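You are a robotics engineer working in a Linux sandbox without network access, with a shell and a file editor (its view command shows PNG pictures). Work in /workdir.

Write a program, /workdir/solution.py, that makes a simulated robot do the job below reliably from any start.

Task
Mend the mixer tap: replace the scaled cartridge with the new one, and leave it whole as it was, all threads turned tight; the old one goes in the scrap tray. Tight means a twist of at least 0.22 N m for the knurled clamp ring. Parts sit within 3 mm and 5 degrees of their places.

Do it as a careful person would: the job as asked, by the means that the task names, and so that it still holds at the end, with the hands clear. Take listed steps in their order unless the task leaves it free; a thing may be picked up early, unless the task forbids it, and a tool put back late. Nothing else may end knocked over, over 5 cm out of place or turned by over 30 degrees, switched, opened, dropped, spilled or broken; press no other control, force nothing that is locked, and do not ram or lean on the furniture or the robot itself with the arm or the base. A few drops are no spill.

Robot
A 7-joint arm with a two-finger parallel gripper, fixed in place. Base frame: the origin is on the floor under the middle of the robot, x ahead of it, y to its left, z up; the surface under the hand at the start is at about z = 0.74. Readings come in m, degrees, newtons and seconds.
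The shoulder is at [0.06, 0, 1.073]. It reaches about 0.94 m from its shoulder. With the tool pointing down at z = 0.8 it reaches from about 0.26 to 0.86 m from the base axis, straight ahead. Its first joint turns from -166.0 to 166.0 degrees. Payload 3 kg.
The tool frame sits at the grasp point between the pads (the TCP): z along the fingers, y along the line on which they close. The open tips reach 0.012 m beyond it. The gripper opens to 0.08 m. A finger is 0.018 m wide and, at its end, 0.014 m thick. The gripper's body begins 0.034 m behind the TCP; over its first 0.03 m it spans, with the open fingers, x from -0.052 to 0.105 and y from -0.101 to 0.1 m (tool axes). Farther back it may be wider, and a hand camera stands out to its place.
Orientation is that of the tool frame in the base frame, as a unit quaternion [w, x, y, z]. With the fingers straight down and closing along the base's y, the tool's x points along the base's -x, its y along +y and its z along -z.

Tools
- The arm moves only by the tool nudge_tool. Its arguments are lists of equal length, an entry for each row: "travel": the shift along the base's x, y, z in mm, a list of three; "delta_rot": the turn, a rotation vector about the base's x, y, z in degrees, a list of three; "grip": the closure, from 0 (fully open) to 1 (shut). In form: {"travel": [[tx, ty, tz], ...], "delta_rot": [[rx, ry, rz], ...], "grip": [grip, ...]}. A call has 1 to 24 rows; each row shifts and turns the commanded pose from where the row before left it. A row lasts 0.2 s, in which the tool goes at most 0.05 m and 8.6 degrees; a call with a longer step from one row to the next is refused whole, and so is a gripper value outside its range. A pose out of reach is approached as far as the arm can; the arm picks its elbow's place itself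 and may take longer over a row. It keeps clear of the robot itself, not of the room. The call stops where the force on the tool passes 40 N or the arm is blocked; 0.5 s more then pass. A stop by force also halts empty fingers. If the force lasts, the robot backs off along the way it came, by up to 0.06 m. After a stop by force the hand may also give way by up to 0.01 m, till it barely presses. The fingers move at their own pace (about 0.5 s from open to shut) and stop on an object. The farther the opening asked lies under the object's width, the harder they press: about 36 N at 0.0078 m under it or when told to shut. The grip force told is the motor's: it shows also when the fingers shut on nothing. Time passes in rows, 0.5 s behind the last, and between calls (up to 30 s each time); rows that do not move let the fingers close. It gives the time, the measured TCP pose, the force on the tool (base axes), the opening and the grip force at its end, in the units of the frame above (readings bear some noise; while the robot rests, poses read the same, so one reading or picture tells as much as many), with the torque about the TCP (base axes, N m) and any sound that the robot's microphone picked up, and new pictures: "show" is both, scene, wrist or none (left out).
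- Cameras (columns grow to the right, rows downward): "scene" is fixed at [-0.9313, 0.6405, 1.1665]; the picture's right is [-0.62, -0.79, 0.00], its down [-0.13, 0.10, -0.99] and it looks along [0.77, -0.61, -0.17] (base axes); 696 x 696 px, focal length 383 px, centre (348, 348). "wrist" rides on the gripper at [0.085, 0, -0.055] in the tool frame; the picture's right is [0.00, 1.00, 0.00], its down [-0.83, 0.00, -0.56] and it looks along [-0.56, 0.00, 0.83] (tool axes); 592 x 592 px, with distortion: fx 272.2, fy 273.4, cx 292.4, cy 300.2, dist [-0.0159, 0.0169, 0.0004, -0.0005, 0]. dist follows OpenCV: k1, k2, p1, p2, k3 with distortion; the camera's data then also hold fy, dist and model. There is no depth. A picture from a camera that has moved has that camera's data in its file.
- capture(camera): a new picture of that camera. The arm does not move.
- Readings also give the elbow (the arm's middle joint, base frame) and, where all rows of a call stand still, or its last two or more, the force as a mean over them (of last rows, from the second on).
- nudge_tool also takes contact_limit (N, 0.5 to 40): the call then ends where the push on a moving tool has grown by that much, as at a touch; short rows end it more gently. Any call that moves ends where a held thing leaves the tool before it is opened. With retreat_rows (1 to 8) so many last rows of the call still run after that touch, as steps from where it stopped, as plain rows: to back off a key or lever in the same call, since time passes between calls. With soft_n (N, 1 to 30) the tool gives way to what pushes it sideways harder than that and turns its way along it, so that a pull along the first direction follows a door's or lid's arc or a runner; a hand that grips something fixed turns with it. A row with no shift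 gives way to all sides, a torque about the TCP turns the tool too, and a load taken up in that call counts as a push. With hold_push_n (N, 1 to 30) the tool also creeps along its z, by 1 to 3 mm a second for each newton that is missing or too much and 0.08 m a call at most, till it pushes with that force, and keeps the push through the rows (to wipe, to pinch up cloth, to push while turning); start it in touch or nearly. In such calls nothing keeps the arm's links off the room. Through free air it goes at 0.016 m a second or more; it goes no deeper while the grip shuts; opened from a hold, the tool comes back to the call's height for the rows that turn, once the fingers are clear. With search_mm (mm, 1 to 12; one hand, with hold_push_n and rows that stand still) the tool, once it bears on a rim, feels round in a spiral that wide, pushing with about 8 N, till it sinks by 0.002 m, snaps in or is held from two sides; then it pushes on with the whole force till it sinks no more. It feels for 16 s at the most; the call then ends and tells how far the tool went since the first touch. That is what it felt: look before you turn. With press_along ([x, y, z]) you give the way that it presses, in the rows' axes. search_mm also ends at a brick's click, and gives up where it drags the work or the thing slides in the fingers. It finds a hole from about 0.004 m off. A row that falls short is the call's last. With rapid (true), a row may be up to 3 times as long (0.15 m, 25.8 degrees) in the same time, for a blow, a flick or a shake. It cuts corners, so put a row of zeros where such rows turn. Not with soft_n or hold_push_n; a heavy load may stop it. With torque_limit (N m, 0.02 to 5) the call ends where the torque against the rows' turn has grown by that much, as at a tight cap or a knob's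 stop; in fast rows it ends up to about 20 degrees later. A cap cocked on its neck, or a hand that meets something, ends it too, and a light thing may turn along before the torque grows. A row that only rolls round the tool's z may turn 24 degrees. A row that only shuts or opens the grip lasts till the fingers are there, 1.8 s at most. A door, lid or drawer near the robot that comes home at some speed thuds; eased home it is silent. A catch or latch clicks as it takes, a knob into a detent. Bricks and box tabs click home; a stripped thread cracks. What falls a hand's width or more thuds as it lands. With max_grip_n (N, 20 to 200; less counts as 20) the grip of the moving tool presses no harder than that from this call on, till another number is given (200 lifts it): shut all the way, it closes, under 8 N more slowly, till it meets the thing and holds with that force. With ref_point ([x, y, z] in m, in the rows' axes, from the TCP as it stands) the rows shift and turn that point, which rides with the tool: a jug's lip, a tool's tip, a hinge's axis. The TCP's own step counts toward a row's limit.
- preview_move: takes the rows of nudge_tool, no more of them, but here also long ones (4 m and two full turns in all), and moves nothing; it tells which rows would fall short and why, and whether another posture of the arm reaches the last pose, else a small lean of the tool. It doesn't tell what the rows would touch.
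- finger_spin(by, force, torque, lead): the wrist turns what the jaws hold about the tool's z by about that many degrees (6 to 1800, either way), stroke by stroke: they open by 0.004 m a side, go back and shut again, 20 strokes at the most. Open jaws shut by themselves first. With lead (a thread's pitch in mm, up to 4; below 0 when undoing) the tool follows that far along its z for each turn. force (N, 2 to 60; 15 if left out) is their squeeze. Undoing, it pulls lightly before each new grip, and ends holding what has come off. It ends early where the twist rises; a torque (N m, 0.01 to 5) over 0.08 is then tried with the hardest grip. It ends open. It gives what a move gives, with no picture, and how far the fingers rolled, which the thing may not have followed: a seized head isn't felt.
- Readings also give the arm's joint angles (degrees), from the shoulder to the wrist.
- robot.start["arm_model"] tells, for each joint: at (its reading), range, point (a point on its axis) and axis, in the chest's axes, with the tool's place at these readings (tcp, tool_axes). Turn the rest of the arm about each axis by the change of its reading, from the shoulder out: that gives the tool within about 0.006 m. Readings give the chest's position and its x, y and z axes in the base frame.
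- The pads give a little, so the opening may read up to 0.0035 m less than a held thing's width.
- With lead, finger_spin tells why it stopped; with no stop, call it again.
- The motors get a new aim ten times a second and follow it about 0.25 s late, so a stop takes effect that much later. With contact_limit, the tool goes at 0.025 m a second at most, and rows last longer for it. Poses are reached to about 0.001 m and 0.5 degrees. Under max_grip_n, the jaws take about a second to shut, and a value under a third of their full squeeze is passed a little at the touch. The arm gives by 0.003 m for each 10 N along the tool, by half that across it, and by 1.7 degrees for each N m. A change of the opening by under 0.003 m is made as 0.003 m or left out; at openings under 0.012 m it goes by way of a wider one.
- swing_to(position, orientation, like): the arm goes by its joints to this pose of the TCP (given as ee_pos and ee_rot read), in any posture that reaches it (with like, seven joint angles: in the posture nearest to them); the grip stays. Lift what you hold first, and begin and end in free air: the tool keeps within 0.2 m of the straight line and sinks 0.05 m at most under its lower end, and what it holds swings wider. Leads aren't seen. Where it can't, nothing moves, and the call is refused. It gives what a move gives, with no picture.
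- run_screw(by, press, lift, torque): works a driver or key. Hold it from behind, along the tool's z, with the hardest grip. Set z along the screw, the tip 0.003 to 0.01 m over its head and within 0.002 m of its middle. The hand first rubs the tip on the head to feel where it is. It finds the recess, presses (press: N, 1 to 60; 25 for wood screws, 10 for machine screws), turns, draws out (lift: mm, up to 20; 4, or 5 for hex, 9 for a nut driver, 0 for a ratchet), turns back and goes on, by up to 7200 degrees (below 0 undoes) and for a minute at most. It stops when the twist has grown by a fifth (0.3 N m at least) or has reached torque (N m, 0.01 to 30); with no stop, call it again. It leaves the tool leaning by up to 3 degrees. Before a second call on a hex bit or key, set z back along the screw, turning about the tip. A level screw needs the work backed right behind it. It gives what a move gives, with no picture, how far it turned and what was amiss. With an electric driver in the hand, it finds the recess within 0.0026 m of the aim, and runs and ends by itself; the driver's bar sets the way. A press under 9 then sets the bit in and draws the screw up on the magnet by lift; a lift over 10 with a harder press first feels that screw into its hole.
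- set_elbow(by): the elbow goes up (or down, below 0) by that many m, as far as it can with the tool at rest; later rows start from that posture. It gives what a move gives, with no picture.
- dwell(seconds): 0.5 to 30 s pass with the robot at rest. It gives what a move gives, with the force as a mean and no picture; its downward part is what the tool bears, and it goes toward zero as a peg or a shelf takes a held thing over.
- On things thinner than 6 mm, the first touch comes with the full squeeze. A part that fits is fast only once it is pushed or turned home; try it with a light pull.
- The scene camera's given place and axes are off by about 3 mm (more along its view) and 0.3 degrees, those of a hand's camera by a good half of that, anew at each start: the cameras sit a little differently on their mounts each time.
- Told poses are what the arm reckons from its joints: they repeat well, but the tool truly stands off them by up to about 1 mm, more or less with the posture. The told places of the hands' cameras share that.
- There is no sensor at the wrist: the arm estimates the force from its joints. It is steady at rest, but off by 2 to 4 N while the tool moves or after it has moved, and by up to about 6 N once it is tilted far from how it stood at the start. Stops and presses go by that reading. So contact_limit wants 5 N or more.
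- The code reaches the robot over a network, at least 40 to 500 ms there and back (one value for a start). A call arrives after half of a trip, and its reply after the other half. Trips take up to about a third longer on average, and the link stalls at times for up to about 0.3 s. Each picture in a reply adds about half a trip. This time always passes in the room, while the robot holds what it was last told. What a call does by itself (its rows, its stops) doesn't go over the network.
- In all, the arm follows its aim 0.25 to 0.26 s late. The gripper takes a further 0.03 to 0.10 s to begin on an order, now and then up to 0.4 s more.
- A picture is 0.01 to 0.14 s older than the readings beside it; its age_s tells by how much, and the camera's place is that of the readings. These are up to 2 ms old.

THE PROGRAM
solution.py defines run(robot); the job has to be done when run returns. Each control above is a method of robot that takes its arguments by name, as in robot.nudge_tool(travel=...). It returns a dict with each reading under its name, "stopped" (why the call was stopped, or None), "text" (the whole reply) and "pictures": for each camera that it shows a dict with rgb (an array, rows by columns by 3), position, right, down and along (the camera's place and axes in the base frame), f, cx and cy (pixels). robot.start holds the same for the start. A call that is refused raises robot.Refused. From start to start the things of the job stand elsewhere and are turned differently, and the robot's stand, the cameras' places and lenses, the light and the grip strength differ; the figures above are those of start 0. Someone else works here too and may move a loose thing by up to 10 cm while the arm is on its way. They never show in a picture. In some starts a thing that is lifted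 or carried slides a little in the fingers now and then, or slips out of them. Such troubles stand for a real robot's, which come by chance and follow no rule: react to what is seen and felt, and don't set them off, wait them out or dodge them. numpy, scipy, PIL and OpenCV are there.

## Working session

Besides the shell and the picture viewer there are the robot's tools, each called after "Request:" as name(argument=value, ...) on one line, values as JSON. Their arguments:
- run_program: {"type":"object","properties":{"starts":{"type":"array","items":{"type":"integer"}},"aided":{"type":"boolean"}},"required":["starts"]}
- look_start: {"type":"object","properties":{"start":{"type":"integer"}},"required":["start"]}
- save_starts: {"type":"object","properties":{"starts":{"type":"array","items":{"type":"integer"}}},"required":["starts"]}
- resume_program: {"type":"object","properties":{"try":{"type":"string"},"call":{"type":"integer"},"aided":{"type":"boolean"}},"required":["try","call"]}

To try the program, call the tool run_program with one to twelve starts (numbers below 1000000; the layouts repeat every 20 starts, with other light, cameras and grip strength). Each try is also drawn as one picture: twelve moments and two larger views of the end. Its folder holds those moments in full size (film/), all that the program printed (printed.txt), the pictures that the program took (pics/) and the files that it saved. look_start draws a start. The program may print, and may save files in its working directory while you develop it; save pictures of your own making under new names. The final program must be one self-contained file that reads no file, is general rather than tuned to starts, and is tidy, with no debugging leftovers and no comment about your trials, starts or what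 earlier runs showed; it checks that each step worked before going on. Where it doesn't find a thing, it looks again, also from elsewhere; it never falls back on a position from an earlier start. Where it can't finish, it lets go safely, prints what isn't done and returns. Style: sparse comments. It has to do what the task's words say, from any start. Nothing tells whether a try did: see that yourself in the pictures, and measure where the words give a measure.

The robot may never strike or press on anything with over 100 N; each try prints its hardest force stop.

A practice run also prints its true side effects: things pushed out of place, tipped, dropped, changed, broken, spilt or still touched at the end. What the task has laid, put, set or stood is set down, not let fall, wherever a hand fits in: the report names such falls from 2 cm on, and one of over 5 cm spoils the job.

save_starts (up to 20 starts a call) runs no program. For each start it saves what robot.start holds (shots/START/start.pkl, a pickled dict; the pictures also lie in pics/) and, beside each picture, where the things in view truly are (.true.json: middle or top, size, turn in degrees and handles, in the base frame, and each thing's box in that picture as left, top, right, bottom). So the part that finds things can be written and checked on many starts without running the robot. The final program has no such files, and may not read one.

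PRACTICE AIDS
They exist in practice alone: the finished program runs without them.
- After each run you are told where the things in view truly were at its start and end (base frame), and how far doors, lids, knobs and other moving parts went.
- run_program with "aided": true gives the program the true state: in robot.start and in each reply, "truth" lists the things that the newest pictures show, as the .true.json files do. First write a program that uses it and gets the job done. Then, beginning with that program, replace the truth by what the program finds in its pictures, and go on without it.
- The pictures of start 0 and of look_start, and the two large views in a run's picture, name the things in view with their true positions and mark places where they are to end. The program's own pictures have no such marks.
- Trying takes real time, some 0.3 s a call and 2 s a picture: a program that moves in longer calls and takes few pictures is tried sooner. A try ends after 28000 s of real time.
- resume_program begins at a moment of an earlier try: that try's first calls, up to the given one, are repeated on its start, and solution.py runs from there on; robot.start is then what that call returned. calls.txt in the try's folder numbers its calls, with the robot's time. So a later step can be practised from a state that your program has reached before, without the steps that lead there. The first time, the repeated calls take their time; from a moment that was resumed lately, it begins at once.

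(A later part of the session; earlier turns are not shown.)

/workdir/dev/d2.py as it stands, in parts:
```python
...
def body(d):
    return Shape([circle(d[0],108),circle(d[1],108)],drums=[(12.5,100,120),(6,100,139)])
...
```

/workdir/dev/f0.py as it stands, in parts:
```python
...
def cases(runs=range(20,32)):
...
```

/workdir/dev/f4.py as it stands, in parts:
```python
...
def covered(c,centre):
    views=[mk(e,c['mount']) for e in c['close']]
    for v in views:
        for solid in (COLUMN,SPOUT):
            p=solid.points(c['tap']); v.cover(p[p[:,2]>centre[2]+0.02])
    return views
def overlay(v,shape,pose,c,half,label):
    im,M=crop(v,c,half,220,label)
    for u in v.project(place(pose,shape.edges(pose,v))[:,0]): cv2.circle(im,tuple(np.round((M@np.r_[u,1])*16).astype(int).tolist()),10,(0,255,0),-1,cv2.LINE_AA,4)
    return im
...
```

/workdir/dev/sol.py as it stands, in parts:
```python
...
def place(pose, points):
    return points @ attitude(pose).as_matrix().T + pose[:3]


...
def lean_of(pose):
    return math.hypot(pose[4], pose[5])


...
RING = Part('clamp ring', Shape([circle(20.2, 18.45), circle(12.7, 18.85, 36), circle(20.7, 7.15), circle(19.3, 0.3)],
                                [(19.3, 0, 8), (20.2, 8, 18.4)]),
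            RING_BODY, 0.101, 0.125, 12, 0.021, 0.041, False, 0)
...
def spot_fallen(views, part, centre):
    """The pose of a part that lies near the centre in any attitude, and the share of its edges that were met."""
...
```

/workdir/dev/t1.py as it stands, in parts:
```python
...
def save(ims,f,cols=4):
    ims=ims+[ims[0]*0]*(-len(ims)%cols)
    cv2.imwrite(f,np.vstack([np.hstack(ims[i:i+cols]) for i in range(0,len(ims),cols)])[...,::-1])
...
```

```bash
cd /workdir/dev; export OMP_NUM_THREADS=1; (timeout 570 python3 f4.py 20 23 x > /tmp/o1 2>&1 &) ; python3 - <<'E'
from f4 import *
f0=sol.fit; LOG=[]
def fit2(views,shape,*a,**k):
    r=f0(views,shape,*a,**k); LOG.append(r); return r
sol.fit=fit2
ims=[]
for c in cases([24]):
    if c['part'] is not RING: continue
    ctr=np.array(c['t']['centre']); views=covered(c,ctr)
    spot_fallen(views,RING,ctr)
    for p,s in LOG: print(round(s,2),round(lean_of(p)),(place(p,Z*0.0095)-ctr)*1000)
    best=max(LOG,key=lambda r:r[1])[0]; oth=max([r for r in LOG if lean_of(r[0])<20],key=lambda r:r[1])[0]
    for p in (best,oth):
        for v in views: ims.append(cv2.resize(overlay(v,RING.body.core,p,ctr,0.032,''),(440,440),interpolation=cv2.INTER_CUBIC))
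save(ims,'/tmp/a.png',4)
E
```

```text
0.76 0 [ 1.9   0.23 -0.59]
0.78 180 [1.78 0.24 1.79]
0.78 180 [1.79 0.23 1.81]
0.76 1 [ 1.91  0.24 -0.57]
0.78 180 [1.82 0.22 1.81]
0.75 1 [ 1.97  0.31 -0.45]
0.75 1 [ 1.88  0.27 -0.61]
0.77 179 [1.77 0.26 1.78]
0.78 180 [1.77 0.25 1.78]
0.76 0 [ 1.92  0.27 -0.56]
0.76 1 [ 1.92  0.29 -0.48]
```

View /tmp/a.png

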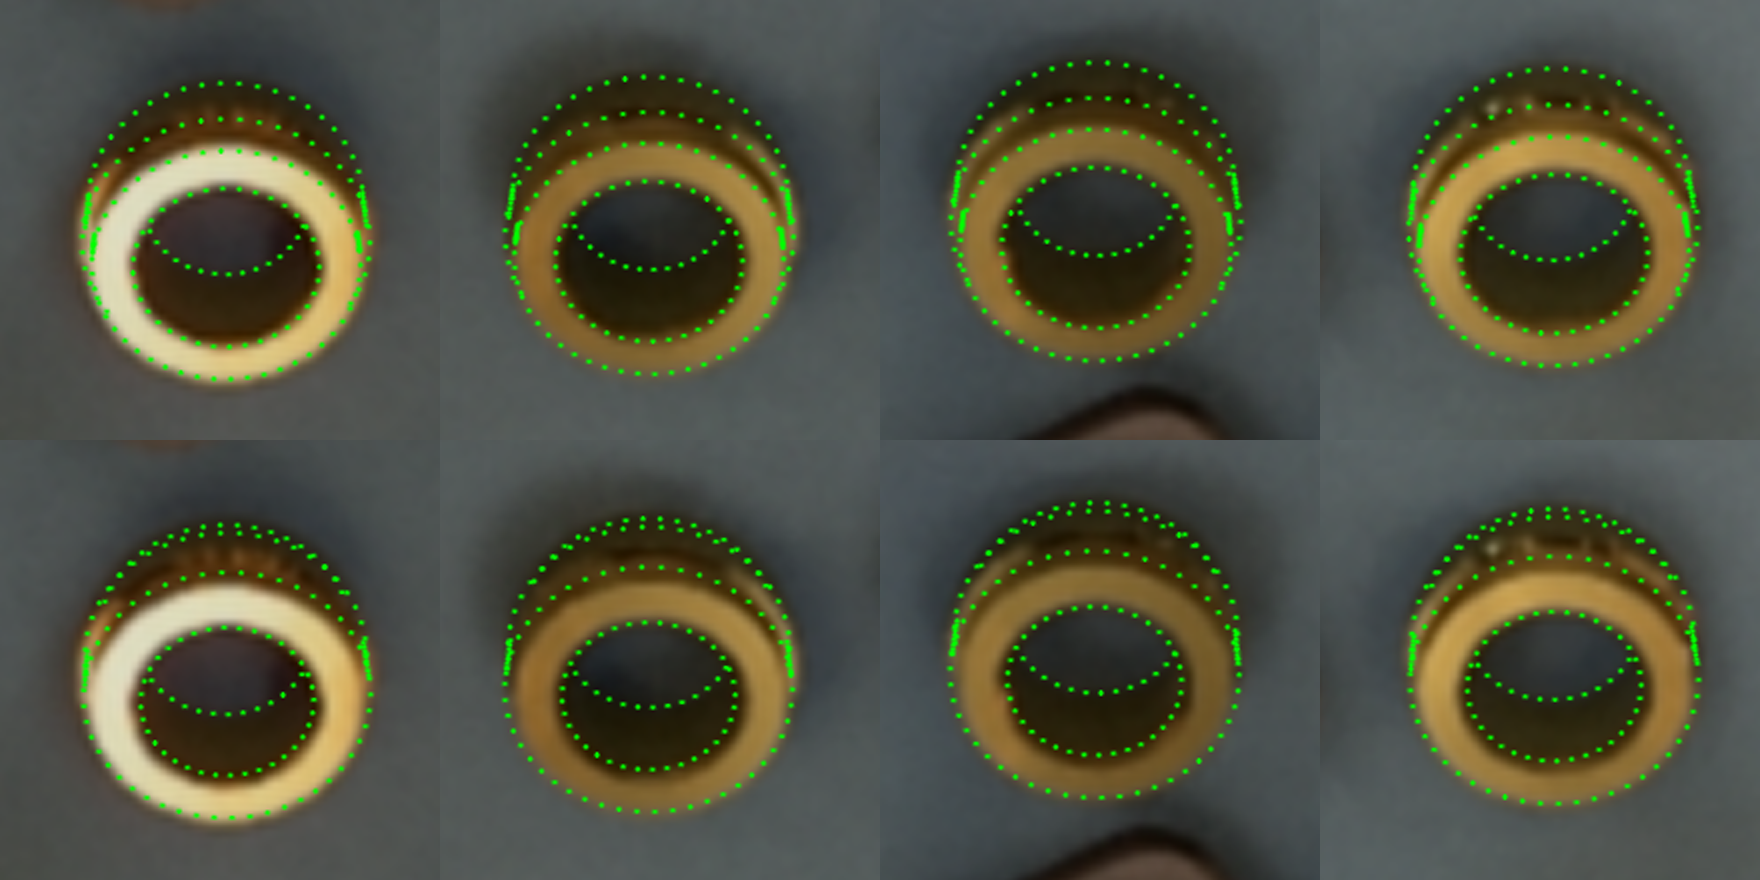

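```bash
cd /workdir && wc -l dev/sol.py && sed -n 1,420p dev/sol.py
```

```text
1261 dev/sol.py
"""Replaces the cartridge of a mixer tap.

Things are found by fitting wire models of them to the edges in the wrist camera's pictures.
A pose is [x, y, z, yaw, lean about x, lean about y] in metres and degrees. A part's origin is
the middle of its foot, and its x points away from its handle, rib or spout. The hand's origin
is the TCP, its z points up the fingers and its x away from the camera.
"""
import itertools
import math
from collections import namedtuple
from functools import partial

import cv2
import numpy as np
from scipy.spatial.transform import Rotation as Rot

MM = 1e-3
X, Y, Z = np.eye(3)
TABLE = 0.74
CARRY = TABLE + 0.187
SHOULDER = np.array([0.06, 0.0])
OPENING = 0.08
FLIP = Rot.from_euler('y', 180, degrees=True)
ROLL_LOW, ROLL_HIGH = -185, 100
THREAD_LEAD = 1.5 * MM / 360


class Failure(Exception):
    """The job cannot go on."""


class Lost(Exception):
    """The part is not in the fingers."""


# ---------------------------------------------------------------- poses

def wrap(angle):
    return (angle + 180) % 360 - 180


def unit(v):
    return v / np.linalg.norm(v, axis=-1, keepdims=True)


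def turn(yaw):
    return Rot.from_euler('z', yaw, degrees=True)


def bearing(position):
    return math.degrees(math.atan2(position[1] - SHOULDER[1], position[0] - SHOULDER[0]))


def offset(x=0.0, y=0.0, z=0.0, yaw=0.0, roll=0.0, pitch=0.0):
    return np.array([x, y, z, yaw, roll, pitch])


def upright(position, z, yaw):
    return offset(position[0], position[1], z, yaw)


def attitude(pose):
    return Rot.from_rotvec([pose[4], pose[5], 0], degrees=True) * turn(pose[3])


def pose_of(position, rotation, near_yaw):
    up = rotation.apply(Z)
    lean = np.cross(Z, up)
    size = np.linalg.norm(lean)
    lean *= math.degrees(math.atan2(size, up[2])) / max(size, 1e-12)
    yaw = (Rot.from_rotvec(lean, degrees=True).inv() * rotation).as_rotvec(degrees=True)[2]
    return np.r_[position, near_yaw + wrap(yaw - near_yaw), lean[:2]]


def place(pose, points):
    return points @ attitude(pose).as_matrix().T + pose[:3]


def local(pose, points):
    return (points - pose[:3]) @ attitude(pose).as_matrix()


def compose(a, b):
    return pose_of(place(a, b[:3]), attitude(a) * attitude(b), a[3] + b[3])


def inverse(pose):
    return pose_of(local(pose, np.zeros(3)), attitude(pose).inv(), -pose[3])


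def apart(a, b):
    return math.hypot(a[0] - b[0], a[1] - b[1])


def lean_of(pose):
    return math.hypot(pose[4], pose[5])


def axis_of(pose):
    return attitude(pose).apply(Z)


def alike(a, b, degrees):
    return (attitude(a) * attitude(b).inv()).magnitude() < math.radians(degrees)


# ---------------------------------------------------------------- wire models, in mm

def circle(r, z, n=48, y=0.0):
    a = np.linspace(0, 2 * np.pi, n, endpoint=False)[:, None] + [0, 0.001]
    return np.stack([r * np.cos(a), y + r * np.sin(a), z + 0 * a], -1)


def line(a, b, n=12):
    t = np.linspace(0.08, 0.92, n)[:, None, None] + [[0], [0.001]]
    return np.array(a) * (1 - t) + np.array(b) * t


def mirrored(a, b, n=12):
    flip = np.array([1, -1, 1])
    return np.vstack([line(a, b, n), line(a * flip, b * flip, n)])


def rectangle(x0, x1, half, z, n=12):
    corners = [(x0, -half, z), (x1, -half, z), (x1, half, z), (x0, half, z)]
    return np.vstack([line(corners[i - 1], corners[i], n) for i in range(4)])


class Shape:
    """Short pieces of a thing's edges, and the drums (r, z0, z1), less their bores, and blocks
    (x0, x1, half y, z0, z1) that can hide them. Outlined drums also show their sides; nothing
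    under the floor is seen."""

    def __init__(self, wires, drums=(), blocks=(), outlined=(), bores=(), floor=-1.0):
        self.wires, self.outlined, self.floor = np.vstack(wires), outlined, floor
        self.drums, self.blocks, self.bores = [*drums, *outlined], blocks, bores

    def above(self, floor):
        return Shape([self.wires], self.drums, self.blocks, self.outlined, self.bores, floor)

    def points(self, pose):
        return place(pose, self.wires[:, 0] * MM)

    def hides(self, points, eye):
        rays = points[:, None] + unit(eye - points)[:, None] * np.geomspace(0.8, 170, 50)[:, None]
        x, y, z = np.moveaxis(rays, -1, 0)
        radius, solid = np.hypot(x, y), np.zeros(x.shape, bool)
        for r, z0, z1 in self.drums:
            solid |= (radius < r - 0.3) & (z > z0) & (z < z1 - 0.3)
        for r, z0, z1 in self.bores:
            solid &= (radius > r + 0.3) | (z < z0) | (z > z1)
        for x0, x1, half, z0, z1 in self.blocks:
            solid |= (x > x0 + 0.3) & (x < x1) & (abs(y) < half - 0.3) & (z > z0) & (z < z1 - 0.3)
        return solid.any(1)

    def edges(self, pose, view):
        eye = local(pose, view.eye) / MM
        far, towards = math.hypot(eye[0], eye[1]), math.atan2(eye[1], eye[0])
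        pieces = [self.wires]
        for (r, z0, z1), side in itertools.product(self.outlined, (-1, 1)):
            if far > 1.5 * r:
                a = towards + side * math.acos(r / far)
                x, y = r * math.cos(a), r * math.sin(a)
                pieces.append(line((x, y, z0), (x, y, z1), 8))
        pieces = np.vstack(pieces)
        p = pieces[:, 0]
        return pieces[(p[:, 2] > self.floor) & ~self.hides(p, eye) & view.shows(place(pose, p * MM))] * MM


PLATE_TOP = rectangle(-58.7, 55, 74.8, 14.9, 24)
PLATE_FRONT = line((-58.9, -74, 0), (-58.9, 74, 0), 24)
TAP_BLOCKS = [(-58, 55, 74.7, 0, 14), (-110, 0, 16, 35, 75)]
TAP_DRUMS = [(29, 15, 20), (25, 15, 107)]
HUB = np.vstack([circle(20, 22.85), circle(2.65, 24.45, 12, 4), circle(2.65, 24.45, 12, -4)])
HANDLE = np.vstack([mirrored((-25, 10.4, 18), (-92, 8, 28.5)), line((-92, -8, 28.5), (-92, 8, 28.5), 5)])
TRAY_RIM = rectangle(-69, 69, 79, 30, 20)

STAND = Shape([PLATE_TOP, PLATE_FRONT], [*TAP_DRUMS, (24, 107, 128)], TAP_BLOCKS)
WHOLE_TAP = Shape([PLATE_TOP, PLATE_FRONT, HUB + 128 * Z, HANDLE + 128 * Z], [*TAP_DRUMS, (20, 107, 150)],
                  [*TAP_BLOCKS, (-55, 0, 9, 140, 145.5), (-91, -55, 7, 148, 150.5)])
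COLUMN = Shape([circle(25, z, 24) for z in range(18, 109, 10)])
CROWN = Shape([circle(25, z, 24) for z in (118, 128, 139)])
SPOUT = Shape([rectangle(-108, -20, 14, z, 16) for z in (48, 60, 73)])
PLATE = Shape([rectangle(-58 + d, 55 - d, 75 - d, 15, 20) for d in range(0, 40, 9)])
LEAFLET_SPACE = Shape([line((80 + z / 2, -270, z), (80 + z / 2, 220, z), 30) for z in range(30, 280, 30)])
TRAY = Shape([TRAY_RIM])
FINGERTIPS = np.vstack([mirrored((x, 36, 0), (x, 60, 0)) for x in (-12, -6, 0, 6, 12)])
FOOTPRINT = np.vstack([circle(r, 0, 2 * r) for r in range(5, 62, 4)])
CARTRIDGE_RIMS = [circle(17.3, 29.5), circle(11.7, 50, 36), circle(11.7, 29.5, 24), circle(17.2, 2.1, 36)]
CARTRIDGE = Shape([*CARTRIDGE_RIMS, rectangle(-4.3, 4.3, 4.3, 67.6, 4), rectangle(-19.4, -12.6, 1.55, 29.7, 5),
                   mirrored((-4.5, 4.5, 50), (-4.5, 4.5, 66), 6), mirrored((4.5, 4.5, 50), (4.5, 4.5, 66), 6),
                   mirrored((-19, 3.6, 3), (-19, 3.6, 29.5), 8)],
                  blocks=[(-4.5, 4.5, 4.5, 50, 67), (-19, 0, 3.6, 2, 29.5)],
                  outlined=[(17.2, 2, 29.5), (11.7, 29.5, 50)])

# A part in any attitude. core: its edges that are the same all round its axis; holds: heights on
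# that axis, each with the width there (mm); blueness: the range of its colour.
Body = namedtuple('Body', 'core length holds blueness')
LEVER_BODY = Body(Shape([circle(20, 22.85), circle(21.6, 0), circle(5, 0, 16)], [(21.6, 0.3, 6), (20, 0.3, 22.8)]),
                  24, ((4, 43), (12, 43), (19, 43)), (-0.4, 0.15))
SHROUD_BODY = Body(Shape([circle(22.5, 16), circle(9.7, 19, 36), circle(9.7, 16, 36), circle(23.9, 0), circle(21.3, 0)],
                         [(23.6, 0, 5), (22.5, 0, 15.5), (16, 15, 19)], bores=[(21.3, -1, 16.2), (9.7, 0, 20)]),
                   19, ((1, 46.5), (8, 46.5), (16, 46.5)), (-0.4, 0.15))
RING_BODY = Body(Shape([circle(20.45, 18), circle(12.3, 18.85, 36), circle(20.7, 6.7), circle(19, 0.8),
                        circle(13.2, 0.7, 36)], outlined=[(19, 1, 7), (20.4, 7, 18)], bores=[(12.7, -1, 20)]),
                 19, ((2, 40), (11, 41), (18, 41)), (-3, -0.3))
CARTRIDGE_BODY = Body(Shape(CARTRIDGE_RIMS, outlined=[*CARTRIDGE.outlined, (5.4, 50, 68)]),
                      68, ((17, 35.5), (47, 24)), (0.12, 3))

# seat, poised: the foot's height over the bench when home and just before it meets the tap;
# sunk: how much of it is hidden when home (mm); grip: the TCP over its foot; push: N to put it home.
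Part = namedtuple('Part', 'name shape body seat poised sunk grip width keyed push')
LEVER = Part('lever', Shape([HUB, HANDLE, circle(21.6, 0.3, 32), rectangle(-4.6, 4.6, 4.6, 0, 5)],
                            [(21.6, 0, 6), (20, 0, 22.8)], [(-55, 0, 9, 12, 17.5), (-91, -55, 7, 20, 22.5)]),
             LEVER_BODY, 0.128, 0.143, -1, 0.015, 0.043, True, 28)
SHROUD = Part('shroud', Shape([circle(22.5, 16.05), circle(9.7, 19.05, 36), circle(23.9, -0.15)],
                              [(23.6, 0, 5), (22.5, 0, 15.5)]),
              SHROUD_BODY, 0.108, 0.124, 5, 0.0145, 0.0465, False, 26)
RING = Part('clamp ring', Shape([circle(20.2, 18.45), circle(12.7, 18.85, 36), circle(20.7, 7.15), circle(19.3, 0.3)],
                                [(19.3, 0, 8), (20.2, 8, 18.4)]),
            RING_BODY, 0.101, 0.125, 12, 0.021, 0.041, False, 0)
NEW = Part('new cartridge', CARTRIDGE, CARTRIDGE_BODY, 0.071, 0.112, 40, 0.051, 0.024, True, 12)
OLD = NEW._replace(name='old cartridge', body=CARTRIDGE_BODY._replace(blueness=(-0.6, 0.05)))


# ---------------------------------------------------------------- pictures

def sample(image, uv):
    flat = uv.reshape(-1, 2).astype(np.float32)
    grid = np.resize(flat, (len(flat) // 1024 + 1, 1024, 2))
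    out = cv2.remap(image, grid, None, cv2.INTER_LINEAR)
    return out.reshape(-1, *image.shape[2:])[:len(flat)].reshape(*uv.shape[:-1], *image.shape[2:])


def gradients(colour):
    weighted = colour * np.float32([1, 2.5, 2.5])
    return cv2.Scharr(weighted, -1, 1, 0) / 32, cv2.Scharr(weighted, -1, 0, 1) / 32


class View:
    """A wrist picture. Its colours are log brightness, redness and blueness; the mount corrects
    the camera's told place by a shift and a turn in its own axes."""

    def __init__(self, picture, hand, width, mount):
        self.picture, self.hand = picture, hand
        self.focal = np.array([picture['f'], picture.get('fy', picture['f'])])
        self.centre = np.array([picture['cx'], picture['cy']])
        self.dist = np.array(picture.get('dist', np.zeros(5)), float)
        self.set_mount(mount)
        smooth = cv2.GaussianBlur(picture['rgb'].astype(np.float32), (0, 0), 0.7)
        r, g, b = np.log(smooth + 12).transpose(2, 0, 1)
        self.colour = np.dstack([(r + g + b) / 3, cv2.GaussianBlur(np.dstack([r - g, b - g]), (0, 0), 0.7)])
        self.gx, self.gy = gradients(self.colour)
        self.edginess = np.linalg.norm(np.hypot(self.gx, self.gy), axis=-1)
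        self.backdrop = np.median(self.colour[:len(r) // 2:4, ::4], (0, 1))
        self.open = np.pad(np.ones((r.shape[0] - 6, r.shape[1] - 6), np.uint8), 3)
        self.open[int(self.project(place(hand, np.array([-0.012, 0, 0.033])))[1]) - 3:] = 0
        pad = ((-0.001, -0.012), (0.015, -0.012), (-0.001, 0.007), (0.015, 0.007))
        link = ((0.008, 0.008), (0.015, -0.012), (0.012, 0.034), (0.034, 0.034))
        for side, outline in itertools.product((-1, 1), (pad, link)):
            finger = [(x, side * (width / 2 + y), z) for x in (-0.008, 0.009) for y, z in outline]
            self.cover(place(hand, np.array(finger)))

    def set_mount(self, mount):
        axes = np.array([self.picture[k] for k in ('right', 'down', 'along')], float)
        self.mount = mount
        self.eye = self.picture['position'] + mount[:3] @ axes
        self.axes = Rot.from_rotvec(mount[3:], degrees=True).as_matrix() @ axes

    def cover(self, points, rim=1):
        if len(points):
            hull = cv2.convexHull(np.round(self.project(points)).astype(np.int32))
            cv2.polylines(cv2.fillConvexPoly(self.open, hull, 0), [hull], True, 0, rim)

    def project(self, points):
        q = (points - self.eye) @ self.axes.T
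        x, y = np.moveaxis(np.clip(q[..., :2] / np.maximum(q[..., 2:], 1e-4), -2, 2), -1, 0)
        k1, k2, p1, p2 = self.dist[:4]
        r2 = x * x + y * y
        k = 1 + r2 * (k1 + r2 * k2)
        bent = [x * k + 2 * p1 * x * y + p2 * (r2 + 2 * x * x), y * k + 2 * p2 * x * y + p1 * (r2 + 2 * y * y)]
        return np.stack(bent, -1) * self.focal + self.centre

    def shows(self, points):
        return sample(self.open, self.project(points)) > 0

    def colour_at(self, pose, wire):
        return sample(self.colour, self.project(place(pose, wire[:, 0] * MM)))

    def match(self, pieces, reach):
        """For each piece of edge: the nearest clear edge within reach (px), its normal and a weight."""
        uv, ahead = np.moveaxis(self.project(pieces), 1, 0)
        normal = unit(ahead - uv + 1e-12)[:, ::-1] * [1, -1]
        steps = np.arange(-reach - 1, reach + 1.01, 0.5)
        across = uv[:, None] + steps[:, None] * normal[:, None]
        gx, gy = sample(self.gx, across), sample(self.gy, across)
        nx, ny = normal.T[:, :, None, None]
        edge = np.maximum(np.linalg.norm(gx * nx + gy * ny, axis=-1) - np.linalg.norm(gx * ny - gy * nx, axis=-1), 0)
        before, mid, after = edge[:, :-2], edge[:, 1:-1], edge[:, 2:]
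        peak = (mid >= before) & (mid > after)
        best = np.arange(len(uv)), (peak * mid / (mid + 0.04) * np.exp(-0.5 * (steps[1:-1] / reach) ** 2)).argmax(1)
        a, b, c = before[best], mid[best], after[best]
        shift = steps[1:-1][best[1]] + peak[best] * 0.25 * (a - c) / np.minimum(a - 2 * b + c, -1e-6)
        return uv + shift[:, None] * normal, normal, peak[best] * b ** 2 / (b ** 2 + 0.025 ** 2)


class Plan:
    """A view redrawn as one level of the room seen from above."""

    def __init__(self, view, centre, half, z, step):
        grid = np.arange(-half, half, step)
        x, y = np.meshgrid(centre[0] + grid, centre[1] + grid)
        self.eye, self.step, self.points = view.eye, step, np.dstack([x, y, z + 0 * x])
        uv = view.project(self.points)
        self.colour = sample(view.colour, uv)
        self.seen = cv2.erode(sample(view.open, uv), np.ones((3, 3), np.uint8)).astype(np.float32)
        gx, gy = gradients(self.colour)
        xx, yy, xy = (gx * gx).sum(2), (gy * gy).sum(2), (gx * gy).sum(2)
        weight = self.seen / (xx + yy + 0.025 ** 2)
        self.flow = [cv2.GaussianBlur(part * weight, (0, 0), 0.8) for part in (xx - yy, 2 * xy)]

    def flatten(self, points):
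        """Where the points appear on this level."""
        return self.eye + (points - self.eye) * (self.points[0, 0, 2] - self.eye[2]) / (points[..., 2:] - self.eye[2])

    def mean(self, image, wire, yaw=0.0, weights=1.0):
        """For every place: the mean of the image under the wire laid there."""
        cells = np.round(turn(yaw).apply(wire[:, 0])[:, :2] * MM / self.step).astype(int)
        half = abs(cells).max(initial=0)
        kernel = np.zeros((2 * half + 1, 2 * half + 1), np.float32)
        np.add.at(kernel, (cells[:, 1] + half, cells[:, 0] + half), weights / max(len(wire), 1))
        return cv2.filter2D(image.astype(np.float32), -1, kernel, borderType=cv2.BORDER_CONSTANT)

    def echo(self, wire, yaw=0.0):
        """For every place: how well the edges there follow the wire."""
        dx, dy, _ = turn(yaw).apply(wire[:, 1] - wire[:, 0]).T
        twice = 2 * np.arctan2(dx, -dy)
        return self.mean(self.flow[0], wire, yaw, np.cos(twice)) + self.mean(self.flow[1], wire, yaw, np.sin(twice))

    def peaks(self, score, count, yaws=(0.0,)):
        """The poses on the bench with the best local maxima of score(yaw)."""
        scores = np.array([score(yaw) for yaw in yaws])
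        best, found = scores.max(0), []
        for _ in range(count):
            i, j = np.unravel_index(best.argmax(), best.shape)
            found.append(upright(self.points[i, j], TABLE, yaws[scores[:, i, j].argmax()]))
            cv2.circle(best, (int(j), int(i)), 10, -1.0, -1)
        return found


def fit(views, shape, pose, slack, reaches=(4, 3, 2, 2), mount_slack=None):
    """Draws a shape onto the pictures' edges, held near the pose by slack (mm, degrees).
    Gives the new pose and the share of the shape's edges that were met."""
    slack = np.array(slack, float) * [MM, MM, MM, 1, 1, 1]
    u = np.zeros(6 if mount_slack is None else 12)
    for reach in reaches:
        now = compose(pose, u[:6] * slack)
        seen = [(view, pieces) for view in views for pieces in [shape.edges(now, view)] if len(pieces) >= 25]
        if not seen:
            return pose, 0.0
        found = [view.match(place(now, pieces), reach) for view, pieces in seen]
        targets, normals, weights = map(np.concatenate, zip(*found))

        def misfit(u):
            if mount_slack is not None:
                for view in views:
                    view.set_mount(u[6:] * mount_slack)
            uv = [view.project(place(pose, place(u[:6] * slack, pieces[:, 0]))) for view, pieces in seen]
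            return ((np.concatenate(uv) - targets) * normals).sum(1)

        miss, prior = misfit(u), np.eye(len(u))
        slope = np.array([(misfit(u + 1e-3 * e) - miss) / 1e-3 for e in prior]).T
        step = np.zeros(len(u))
        for _ in range(8):
            w = weights / (1 + ((miss + slope @ step) / max(0.5, reach / 4)) ** 2)
            step = -np.linalg.solve(slope.T @ (slope * w[:, None]) + prior, slope.T @ (w * miss) + u)
        u = u + step
    return compose(pose, u[:6] * slack), float(np.mean(weights * np.exp(-0.5 * misfit(u) ** 2)))


def best_fit(view, shape, seeds, slack, reaches=(4, 3, 2, 2)):
    results = [fit([view], shape, seed, slack, reaches) for seed in seeds]
    return max(results, key=lambda result: result[1], default=(None, 0.0))


def around(pose, x=0.0, y=0.0, z=0.0, yaw=0.0, pitch=0.0):
    """The pose, and poses that far (mm, degrees) off it each way."""
    steps = np.diag([x * MM, y * MM, z * MM, yaw, 0, pitch])
    return [pose] + [compose(pose, sign * step) for step in steps if step.any() for sign in (-1, 1)]


# ---------------------------------------------------------------- finding things

def spot_tap(view, shape, least):
    plan = Plan(view, place(view.hand, 0.1 * X), 0.5, TABLE + 0.015, 3 * MM)
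    inner, outer = rectangle(-48, 45, 65, 0), rectangle(-70, 66, 86, 0)
    blue = np.clip(plan.colour[..., 2], -0.05, 0.2) * plan.seen

    def score(yaw):
        return plan.echo(PLATE_TOP, yaw) + 3 * (plan.mean(blue, inner, yaw) - plan.mean(blue, outer, yaw))

    seeds = [compose(p, offset(x, yaw=yaw)) for p in plan.peaks(score, 6, np.arange(0, 180, 4.0))
             for x, yaw in ((0, 0), (-0.004, 180))]
    seeds = [seed for seed in seeds if view.shows(shape.points(seed)).mean() > 0.8]
    pose, support = best_fit(view, shape, seeds, (4, 4, 0, 3, 0, 0))
    return pose if support > least else None


def spot_tray(view, centre, half):
    plan = Plan(view, centre, half, TABLE + 0.03, 3 * MM)
    red = (plan.colour[..., 1] > 0.5) * plan.seen
    inner, outer = rectangle(-55, 55, 65, 0), rectangle(-90, 90, 100, 0)

    def score(yaw):
        return plan.echo(TRAY_RIM, yaw) + plan.mean(red, inner, yaw) - plan.mean(red, outer, yaw)

    pose, support = fit([view], TRAY, plan.peaks(score, 1, np.arange(0, 180, 4.0))[0], (4, 4, 0, 3, 0, 0))
    return pose if support > 0.3 and np.mean(view.colour_at(pose, inner + 10 * Z)[:, 1] > 0.5) > 0.45 else None
```

```bash
cd /workdir && sed -n 420,800p dev/sol.py
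```

```text
def looks_like(view, part, pose):
    if part is LEVER:
        red, blue = (np.median(view.colour_at(pose, circle(1, 24.5, 8, y)), 0) for y in (4, -4))
        return red[1] - blue[1] + blue[2] - red[2] > 0.15
    if part.shape is CARTRIDGE:
        return (np.median(view.colour_at(pose, circle(9, 50))[:, 2]) > 0.12) == (part is NEW)
    top, hole = (np.median(view.colour_at(pose, circle(r, 18.5)), 0) for r in (16, 6))
    if part is RING:
        return top[2] < -0.3
    return top[2] > -0.3 and top[0] - hole[0] > 0.15


def handle_met(view, hub, reach):
    """The share of the handle's edges that are met, for every second degree round the lever's hub."""
    handles = [place(compose(hub, offset(yaw=yaw)), HANDLE * MM) for yaw in range(0, 360, 2)]
    return np.array([np.mean(view.match(handle, reach)[2] * view.shows(handle[:, 0])) for handle in handles])


def key_yaw(view, part, pose):
    """The yaw that the lever's handle or the cartridge's white mark gives, or None."""
    if part is LEVER:
        met = handle_met(view, pose, 1)
        return pose[3] + 2 * met.argmax() if met.max() > 0.35 else None
    track = circle(15, 29.6, 120)
    grey, red, blue = view.colour_at(pose, track).T
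    white = grey / 2 + red - blue
    white -= (np.roll(white, 5) + np.roll(white, -5)) / 2
    white[CARTRIDGE.hides(track[:, 0] * [0.9, 0.9, 1], local(pose, view.eye) / MM)] = 0
    return pose[3] + 3 * white.argmax() - 180 if white.max() > 0.25 else None


def spot_part(view, part, centre, half):
    """The pose of a part that stands on the bench or in a tray near the centre, or None."""
    if part is NEW:
        plan = Plan(view, centre, half, TABLE + 0.045, MM)
        blue = np.clip(plan.colour[..., 2], 0.1, 0.3) * 5 * plan.seen
        score = plan.mean(blue, circle(10, 0)) - plan.mean(blue, circle(32, 0))
    else:
        z, *radii = {LEVER: (23, 20), SHROUD: (18, 22.5, 9.7), RING: (18, 20.2, 12.7), OLD: (50, 11.7)}[part]
        plan = Plan(view, centre, half, TABLE + z * MM, MM)
        score = plan.echo(np.vstack([circle(r, 0, 90) for r in radii]))
    slack, found = (3, 3, 3, 5 * part.keyed, 0, 0), []
    for pose in plan.peaks(lambda yaw: score, 5):
        if part.shape is CARTRIDGE:
            pose = best_fit(view, part.shape, around(pose, 4, 4), slack)[0]
        yaw = key_yaw(view, part, pose) if part.keyed else 0.0
        seeds = around(upright(pose, pose[2], yaw or 0.0), z=4, yaw=5 * part.keyed)
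        pose, support = best_fit(view, part.shape, seeds, slack)
        if support > 0.4 and looks_like(view, part, pose):
            found.append((support, pose))
    return max(found, key=lambda entry: entry[0])[1] if found else None


def refit(view, part, pose):
    """The pose of a part that is still about where it was, or None."""
    seeds = around(pose, 3, 3, 4, 5 * part.keyed)
    pose, support = best_fit(view, part.shape, seeds, (3, 3, 3, 4 * part.keyed, 0, 0))
    return pose if support > 0.52 else None


def clutter(view, pose, wire):
    """The share of the wire's points on the bench that show an edge or a colour other than the bench's."""
    points = place(pose, wire[:, 0] * MM)
    uv = view.project(points[view.shows(points)])
    if not len(uv):
        return 0.0
    tint = np.linalg.norm(sample(view.colour, uv)[:, 1:] - view.backdrop[1:], axis=-1)
    return float(np.mean((sample(view.edginess, uv) > 0.07) | (tint > 0.17)))


def spot_changes(views, earlier, tap):
    """The places on the bench, the plate or the spout that show the most new edges."""
    grid = np.mgrid[-0.28:0.17:0.005, -0.45:0.45:0.005, 0.015:0.1:0.02].reshape(3, -1).T
    x, y, z = grid.T
    places = place(tap, grid[(z < 0.02) | (abs(y) < 0.02) & (abs(x + 0.065) < 0.045) & (z > 0.07)])
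    maps, found = [], []
    for view, before in zip(views, earlier):
        fresh = np.clip(25 * (view.edginess - 1.3 * cv2.dilate(before.edginess, np.ones((5, 5)))) - 0.5, 0, 1)
        maps.append((np.sqrt(cv2.GaussianBlur(fresh * view.open, (0, 0), 9)), view.project(places)))
    for _ in range(4):
        best = sum(sample(fresh, uv) for fresh, uv in maps).argmax()
        found.append(places[best])
        for fresh, uv in maps:
            cv2.circle(fresh, tuple(uv[best].astype(int).tolist()), 32, 0.0, -1)
    return found


def rough_poses(views, body, centre, span):
    """The likeliest poses of a body near the centre, over all directions of its axis."""
    places = centre + np.mgrid[-span:span:0.002, -span:span:0.002, -0.024:0.025:0.002].reshape(3, -1).T
    places = places[places[:, 2] > TABLE + 0.005]
    plans = [Plan(view, centre, span + 0.055, centre[2], 1.2 * MM) for view in views]
    cells = [(plan.flatten(places) - plan.points[0, 0])[:, :2] / plan.step for plan in plans]
    ranked, count = [], 300
    for k in np.arange(count) + 0.5:
        lean = math.degrees(math.acos(1 - 2 * k / count)) * turn(137.508 * k).apply(X)
        pose = compose(np.r_[centre, 0, lean[:2]], offset(z=-body.length / 2 * MM))
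        wires = [plan.flatten(place(pose, body.core.edges(pose, view))) - centre for plan, view in zip(plans, views)]
        score = sum(sample(plan.echo(wire / MM), uv) for plan, wire, uv in zip(plans, wires, cells))
        ranked.append((score.max(), pose + offset(*(places[score.argmax()] - centre))))
    poses = []
    for _, pose in sorted(ranked, key=lambda entry: -entry[0]):
        if all(axis_of(pose) @ axis_of(other) < 0.95 for other in poses):
            poses.append(pose)
            if len(poses) == 8:
                return poses


def spot_fallen(views, part, centre):
    """The pose of a part that lies near the centre in any attitude, and the share of its edges that were met."""
    body, results = part.body, [(None, 0.0)]
    poses = rough_poses(views, body, centre, 0.08 if part is LEVER else 0.034)
    for seed in poses + [compose(pose, offset(z=body.length * MM, roll=179)) for pose in poses[:3]]:
        pose, support = fit(views, body.core, seed, (3, 3, 3, 0, 6, 6), (4, 3, 3, 2, 2))
        if part is LEVER:
            yaw = 2 * sum(handle_met(view, pose, 2) for view in views).argmax()
            pose, support = fit(views, part.shape, compose(pose, offset(yaw=yaw)), (3, 3, 3, 5, 6, 6))
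        inside = circle(16, 10)
        blueness = np.median([np.median(view.colour_at(pose, inside)[:, 2]) for view in views])
        if body.blueness[0] < blueness < body.blueness[1]:
            results.append((pose, support))
    return max(results, key=lambda result: result[1])


# ---------------------------------------------------------------- room for the hand

def clearance(hand, points, opening=OPENING, inner=-1.0):
    """How near the points come to the hand on its way in along the fingers; inner is the half width
    that is left free between them."""
    x, y, z = local(hand, points).T
    body = [np.maximum(-0.108 - x, x - 0.053), abs(y) - 0.102, 0.034 - z]
    outer = opening / 2 + 0.015 + 0.65 * np.maximum(z - 0.005, 0)
    fingers = [abs(x) - 0.0095, np.maximum(abs(y) - outer, inner - abs(y)), -0.0125 - z]
    gaps = np.array([body, fingers])
    return (np.linalg.norm(np.maximum(gaps, 0), axis=1) + np.minimum(gaps.max(1), 0)).min()


def hand_corners(opening):
    corners = [(0.052, 0.101, 0.044), (-0.098, 0.05, 0.048), (-0.105, 0.05, 0.06), (-0.04, 0.101, 0.042),
               (0.009, opening / 2 + 0.014, -0.0125), (-0.009, opening / 2 + 0.014, -0.0125)]
    return np.vstack([corners, corners * np.array([1, -1, 1])])


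def opening_for(width):
    return min(width + 0.012, OPENING)


def grasps(body, pose):
    """Poses of the hand across or along a body's axis, each with the width that it closes on."""
    holds = [(offset(z=z * MM, yaw=yaw), width) for z, width in body.holds for yaw in range(0, 360, 15)]
    holds += [(offset(z=body.length / 2 * MM, roll=roll), body.length) for roll in (-90, 90)]
    for (hold, width), pitch in itertools.product(holds, range(-178, 180, 5)):
        hand = compose(pose, compose(hold, offset(pitch=pitch)))
        if lean_of(hand) < 62:
            for back in (0, 0.005):
                yield compose(hand, offset(z=back)), width * MM


LEANS = [offset(roll=roll, pitch=pitch) for roll in range(-50, 51, 5) for pitch in range(-50, 67, 2)
         if math.hypot(roll, pitch) < 67]
UPS = np.array([local(lean, Z) for lean in LEANS])


def best_release(part, held, width):
    """The hand, over a spot at the origin, that leaves a held part upright or else on its side; and its cost."""
    tilt = np.degrees(np.arccos(np.clip(UPS @ axis_of(held), -1, 1)))
    foot = (UPS @ part.shape.points(held).T).min(1)
    fall = np.maximum(foot - (UPS @ hand_corners(opening_for(width)).T).min(1) + 0.0015, 0)
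    rights_itself = tilt < math.degrees(math.atan2(part.body.holds[0][1], part.body.length)) - 12
    cost = np.where(rights_itself, tilt, 100 + 2 * abs(tilt - 90)) + 2500 * fall + 10 * (1 - UPS[:, 2])
    best = cost.argmin()
    hand = LEANS[best] + offset(z=fall[best] - foot[best])
    x, y, _ = attitude(compose(hand, held)).apply(X)
    return compose(offset(yaw=-math.degrees(math.atan2(y, x))), hand), cost[best]


# ---------------------------------------------------------------- the arm

class Arm:
    def __init__(self, robot):
        self.robot, self.grip, self.mount = robot, 0.0, np.zeros(6)
        self.snapped = False
        self.note(robot.start)

    def note(self, reply):
        w, x, y, z = reply['ee_rot']
        position = np.array(reply['ee_pos'], float)
        forearm, bend, self.roll = reply['joint angles'][4:]
        self.reply, self.width = reply, reply['grip_width']
        near_yaw = bearing(position) - self.roll - forearm * math.cos(math.radians(bend))
        self.pose = pose_of(position, Rot.from_quat([x, y, z, w]) * FLIP, near_yaw)
        self.snapped |= 'snap' in str(reply.get('heard'))

    def rows(self, travel, turns, **options):
        """Runs the rows; False if they were stopped."""
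        for i in range(0, len(travel), 24):
            shifts = (np.array(travel[i:i + 24]) / MM).tolist()
            self.note(self.robot.nudge_tool(travel=shifts, delta_rot=np.array(turns[i:i + 24]).tolist(),
                                            grip=[self.grip] * len(shifts), **options))
            if 'left the tool' in str(self.reply['stopped']):
                raise Lost
            if self.reply['stopped']:
                return False
        return True

    def still(self, count=1, **options):
        return self.rows(np.zeros((count, 3)), np.zeros((count, 3)), **options)

    def look(self):
        self.still(show='wrist')
        return View(self.reply['pictures']['wrist'], self.pose, self.width, self.mount)

    def set_grip(self, grip):
        self.grip = grip
        self.still()

    def steps(self, poses):
        turns = [(attitude(b) * attitude(a).inv()).as_rotvec(degrees=True) for a, b in zip(poses, poses[1:])]
        return np.diff(np.array(poses)[:, :3], axis=0), np.array(turns)

    def go(self, goal, step=0.035, **options):
        goal = self.unwound(goal)
        change = goal - self.pose
        count = math.ceil(max(np.linalg.norm(change[:3]) / step, np.linalg.norm(change[3:]) / 8, 1))
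        return self.rows(*self.steps(np.linspace(self.pose, goal, count + 1)), **options)

    def lift(self, by, step=0.02):
        count = math.ceil(abs(by) / step)
        return self.rows([Z * by / count] * count, np.zeros((count, 3)))

    def cross(self, goal):
        """Goes up, across and down."""
        if self.pose[2] < CARRY - 0.005:
            self.lift(CARRY - self.pose[2])
        stages = [goal + offset(z=CARRY - goal[2]), goal] if goal[2] < CARRY else [goal]
        if not all(self.go(stage) for stage in stages):
            raise Failure('something is in the way of the hand')

    def twist(self, by, lead=0.0, step=12, **options):
        count = max(math.ceil(abs(by) / step), 1)
        return self.rows([Z * by * lead / count] * count, [Z * by / count] * count, **options)

    def press(self, force, count, **options):
        self.still(count, hold_push_n=force, press_along=[0, 0, -1], **options)

    def reaches(self, *poses):
        travel, turns = self.steps([*np.linspace(self.pose, self.unwound(poses[0]), 5), *poses[1:]])
        reply = self.robot.preview_move(travel=(travel / MM).tolist(), delta_rot=turns.tolist(),
                                        grip=[self.grip] * len(travel))
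        return 'would fall short' not in reply

    @staticmethod
    def unwound(pose):
        """The same pose, with its yaw counted so that the wrist is nearest the middle of its range."""
        middle = bearing(pose) - (ROLL_LOW + ROLL_HIGH) / 2
        return pose + offset(yaw=middle + wrap(pose[3] - middle) - pose[3])


# ---------------------------------------------------------------- the job

class Job:
    def __init__(self, robot):
        self.arm = Arm(robot)
        self.tap = self.tray = self.first_views = None
        self.loose = {}
        self.part = self.held = None

    # ------------------------------------------------------------ looking

    def find_tap(self):
        arm, first = self.arm, bearing(self.arm.pose)
        for swing in (None, 0, 45, 0, -45, -90, -45, 0, 45, 90):
            if swing is not None:
                heading = np.clip(first + swing, -150, 150)
                arm.cross(upright(SHOULDER + 0.47 * turn(heading).apply(X)[:2], TABLE + 0.38, heading))
            guess = spot_tap(arm.look(), WHOLE_TAP, 0.5)
            if guess is not None and 0.4 < apart(guess, SHOULDER) < 0.85:
                arm.cross(compose(upright(guess, TABLE, bearing(guess)), offset(-0.16, z=0.37)))
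                self.tap = spot_tap(arm.look(), WHOLE_TAP, 0.6)
                if self.tap is not None:
                    return
        raise Failure('the tap was not found')

    def calibrate(self):
        """Finds the tap's axis and the camera's true place together, from views all round."""
        views = []
        for roll, height in ((70, 0.21), (-15, 0.26), (-100, 0.21), (-180, 0.23), (-25, 0.19)):
            self.arm.cross(upright(self.tap, TABLE + height, bearing(self.tap) - roll))
            views.append(self.arm.look())
        self.tap, support = fit(views, WHOLE_TAP, self.tap, (3, 3, 1, 2, 0, 0), (8, 6, 4, 3, 2, 2),
                                np.array([2 * MM] * 3 + [0.25] * 3))
        if support < 0.5:
            raise Failure('the tap could not be measured')
        self.arm.mount = views[0].mount

    def look_from(self, x, y, height=0.31):
        self.arm.cross(compose(self.tap, offset(x, y, height)))
        return self.look()

    def look(self):
        """Takes a picture; a held part is measured in it and then left out of it."""
        view = self.arm.look()
        if self.part is not None:
            self.measure_held(view)
            view.cover(self.part.shape.points(compose(view.hand, self.held)))
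        return view

    def search(self, name, spot, side):
        for x, y in ((-0.16, 0.15), (-0.2, -0.15), (-0.27, 0.1), (-0.1, 0.3), (-0.12, -0.2), (-0.04, 0)):
            pose = spot(self.look_from(x, y * side))
            if pose is not None:
                return pose
        raise Failure(f'the {name} was not found')

    def find_tray(self):
        self.tray = self.search('scrap tray', lambda view: spot_tray(view, self.tap, 0.5), -1)

    def find_spare(self):
        self.loose[NEW] = self.search(NEW.name, lambda view: spot_part(view, NEW, view.eye, 0.33), 1)

    def overview(self):
        return [self.look_from(-0.11, y) for y in (0.15, -0.15)]

    def survey(self, part, centre):
        """Looks at a place from four sides for the part, in any attitude."""
        views = []
        for roll in (90, 0, -90, -180):
            hand = compose(upright(centre, max(CARRY + 0.01, centre[2] + 0.1), bearing(centre) - roll), offset(-0.06))
            self.arm.cross(min((hand + offset(z=rise) for rise in (0, 0.05, 0.1)), key=self.strain))
            views.append(self.arm.look())
            for solid in (COLUMN, SPOUT):
                points = solid.points(self.tap)
                views[-1].cover(points[points[:, 2] > centre[2] + 0.02])
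        return spot_fallen(views, part, centre)

    def find_fallen(self, part, near=None):
        def places():
            if near is not None:
                yield near
            views = self.overview()
            for view, (shape, pose) in itertools.product(views, self.things(part)):
                if shape not in (PLATE, SPOUT, COLUMN, LEAFLET_SPACE, TRAY):
                    view.cover(shape.points(pose), 24)
            changes = spot_changes(views, self.first_views, self.tap)
            yield from [changes[0], place(self.tap, 0.125 * Z), *changes[1:]]

        best, least = None, 0.44
        for centre in places():
            pose, support = self.survey(part, centre)
            if support > 0.54:
                return pose
            if support > least:
                best, least = pose, support
        if best is None:
            raise Failure(f'the {part.name} was not found')
        return best

    def locate(self, part):
        """Looks straight down on a loose part, and gives that view."""
        for _ in range(5):
            if part not in self.loose:
                self.retrieve(part)
            last = self.loose.pop(part)
            hands = [compose(upright(last, CARRY + 0.02, self.tap[3] + yaw), offset(0.075)) for yaw in range(0, 360, 30)]
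            self.arm.cross(min(hands, key=self.strain))
            view = self.look()
            pose = spot_part(view, part, last, 0.14)
            if pose is not None:
                self.loose[part] = pose
                if apart(pose, last) < 0.015:
                    return view
        raise Failure(f'the {part.name} could not be located')

    def measure_tap(self, view):
        for reach in (3, 9):
            seeds = around(self.tap, reach, reach, 0, reach)
            pose, support = best_fit(view, STAND, seeds, (reach, reach, 0, 2, 0, 0), (reach + 1, 3, 2, 2))
            if support > 0.55:
                self.tap = pose
                return
```

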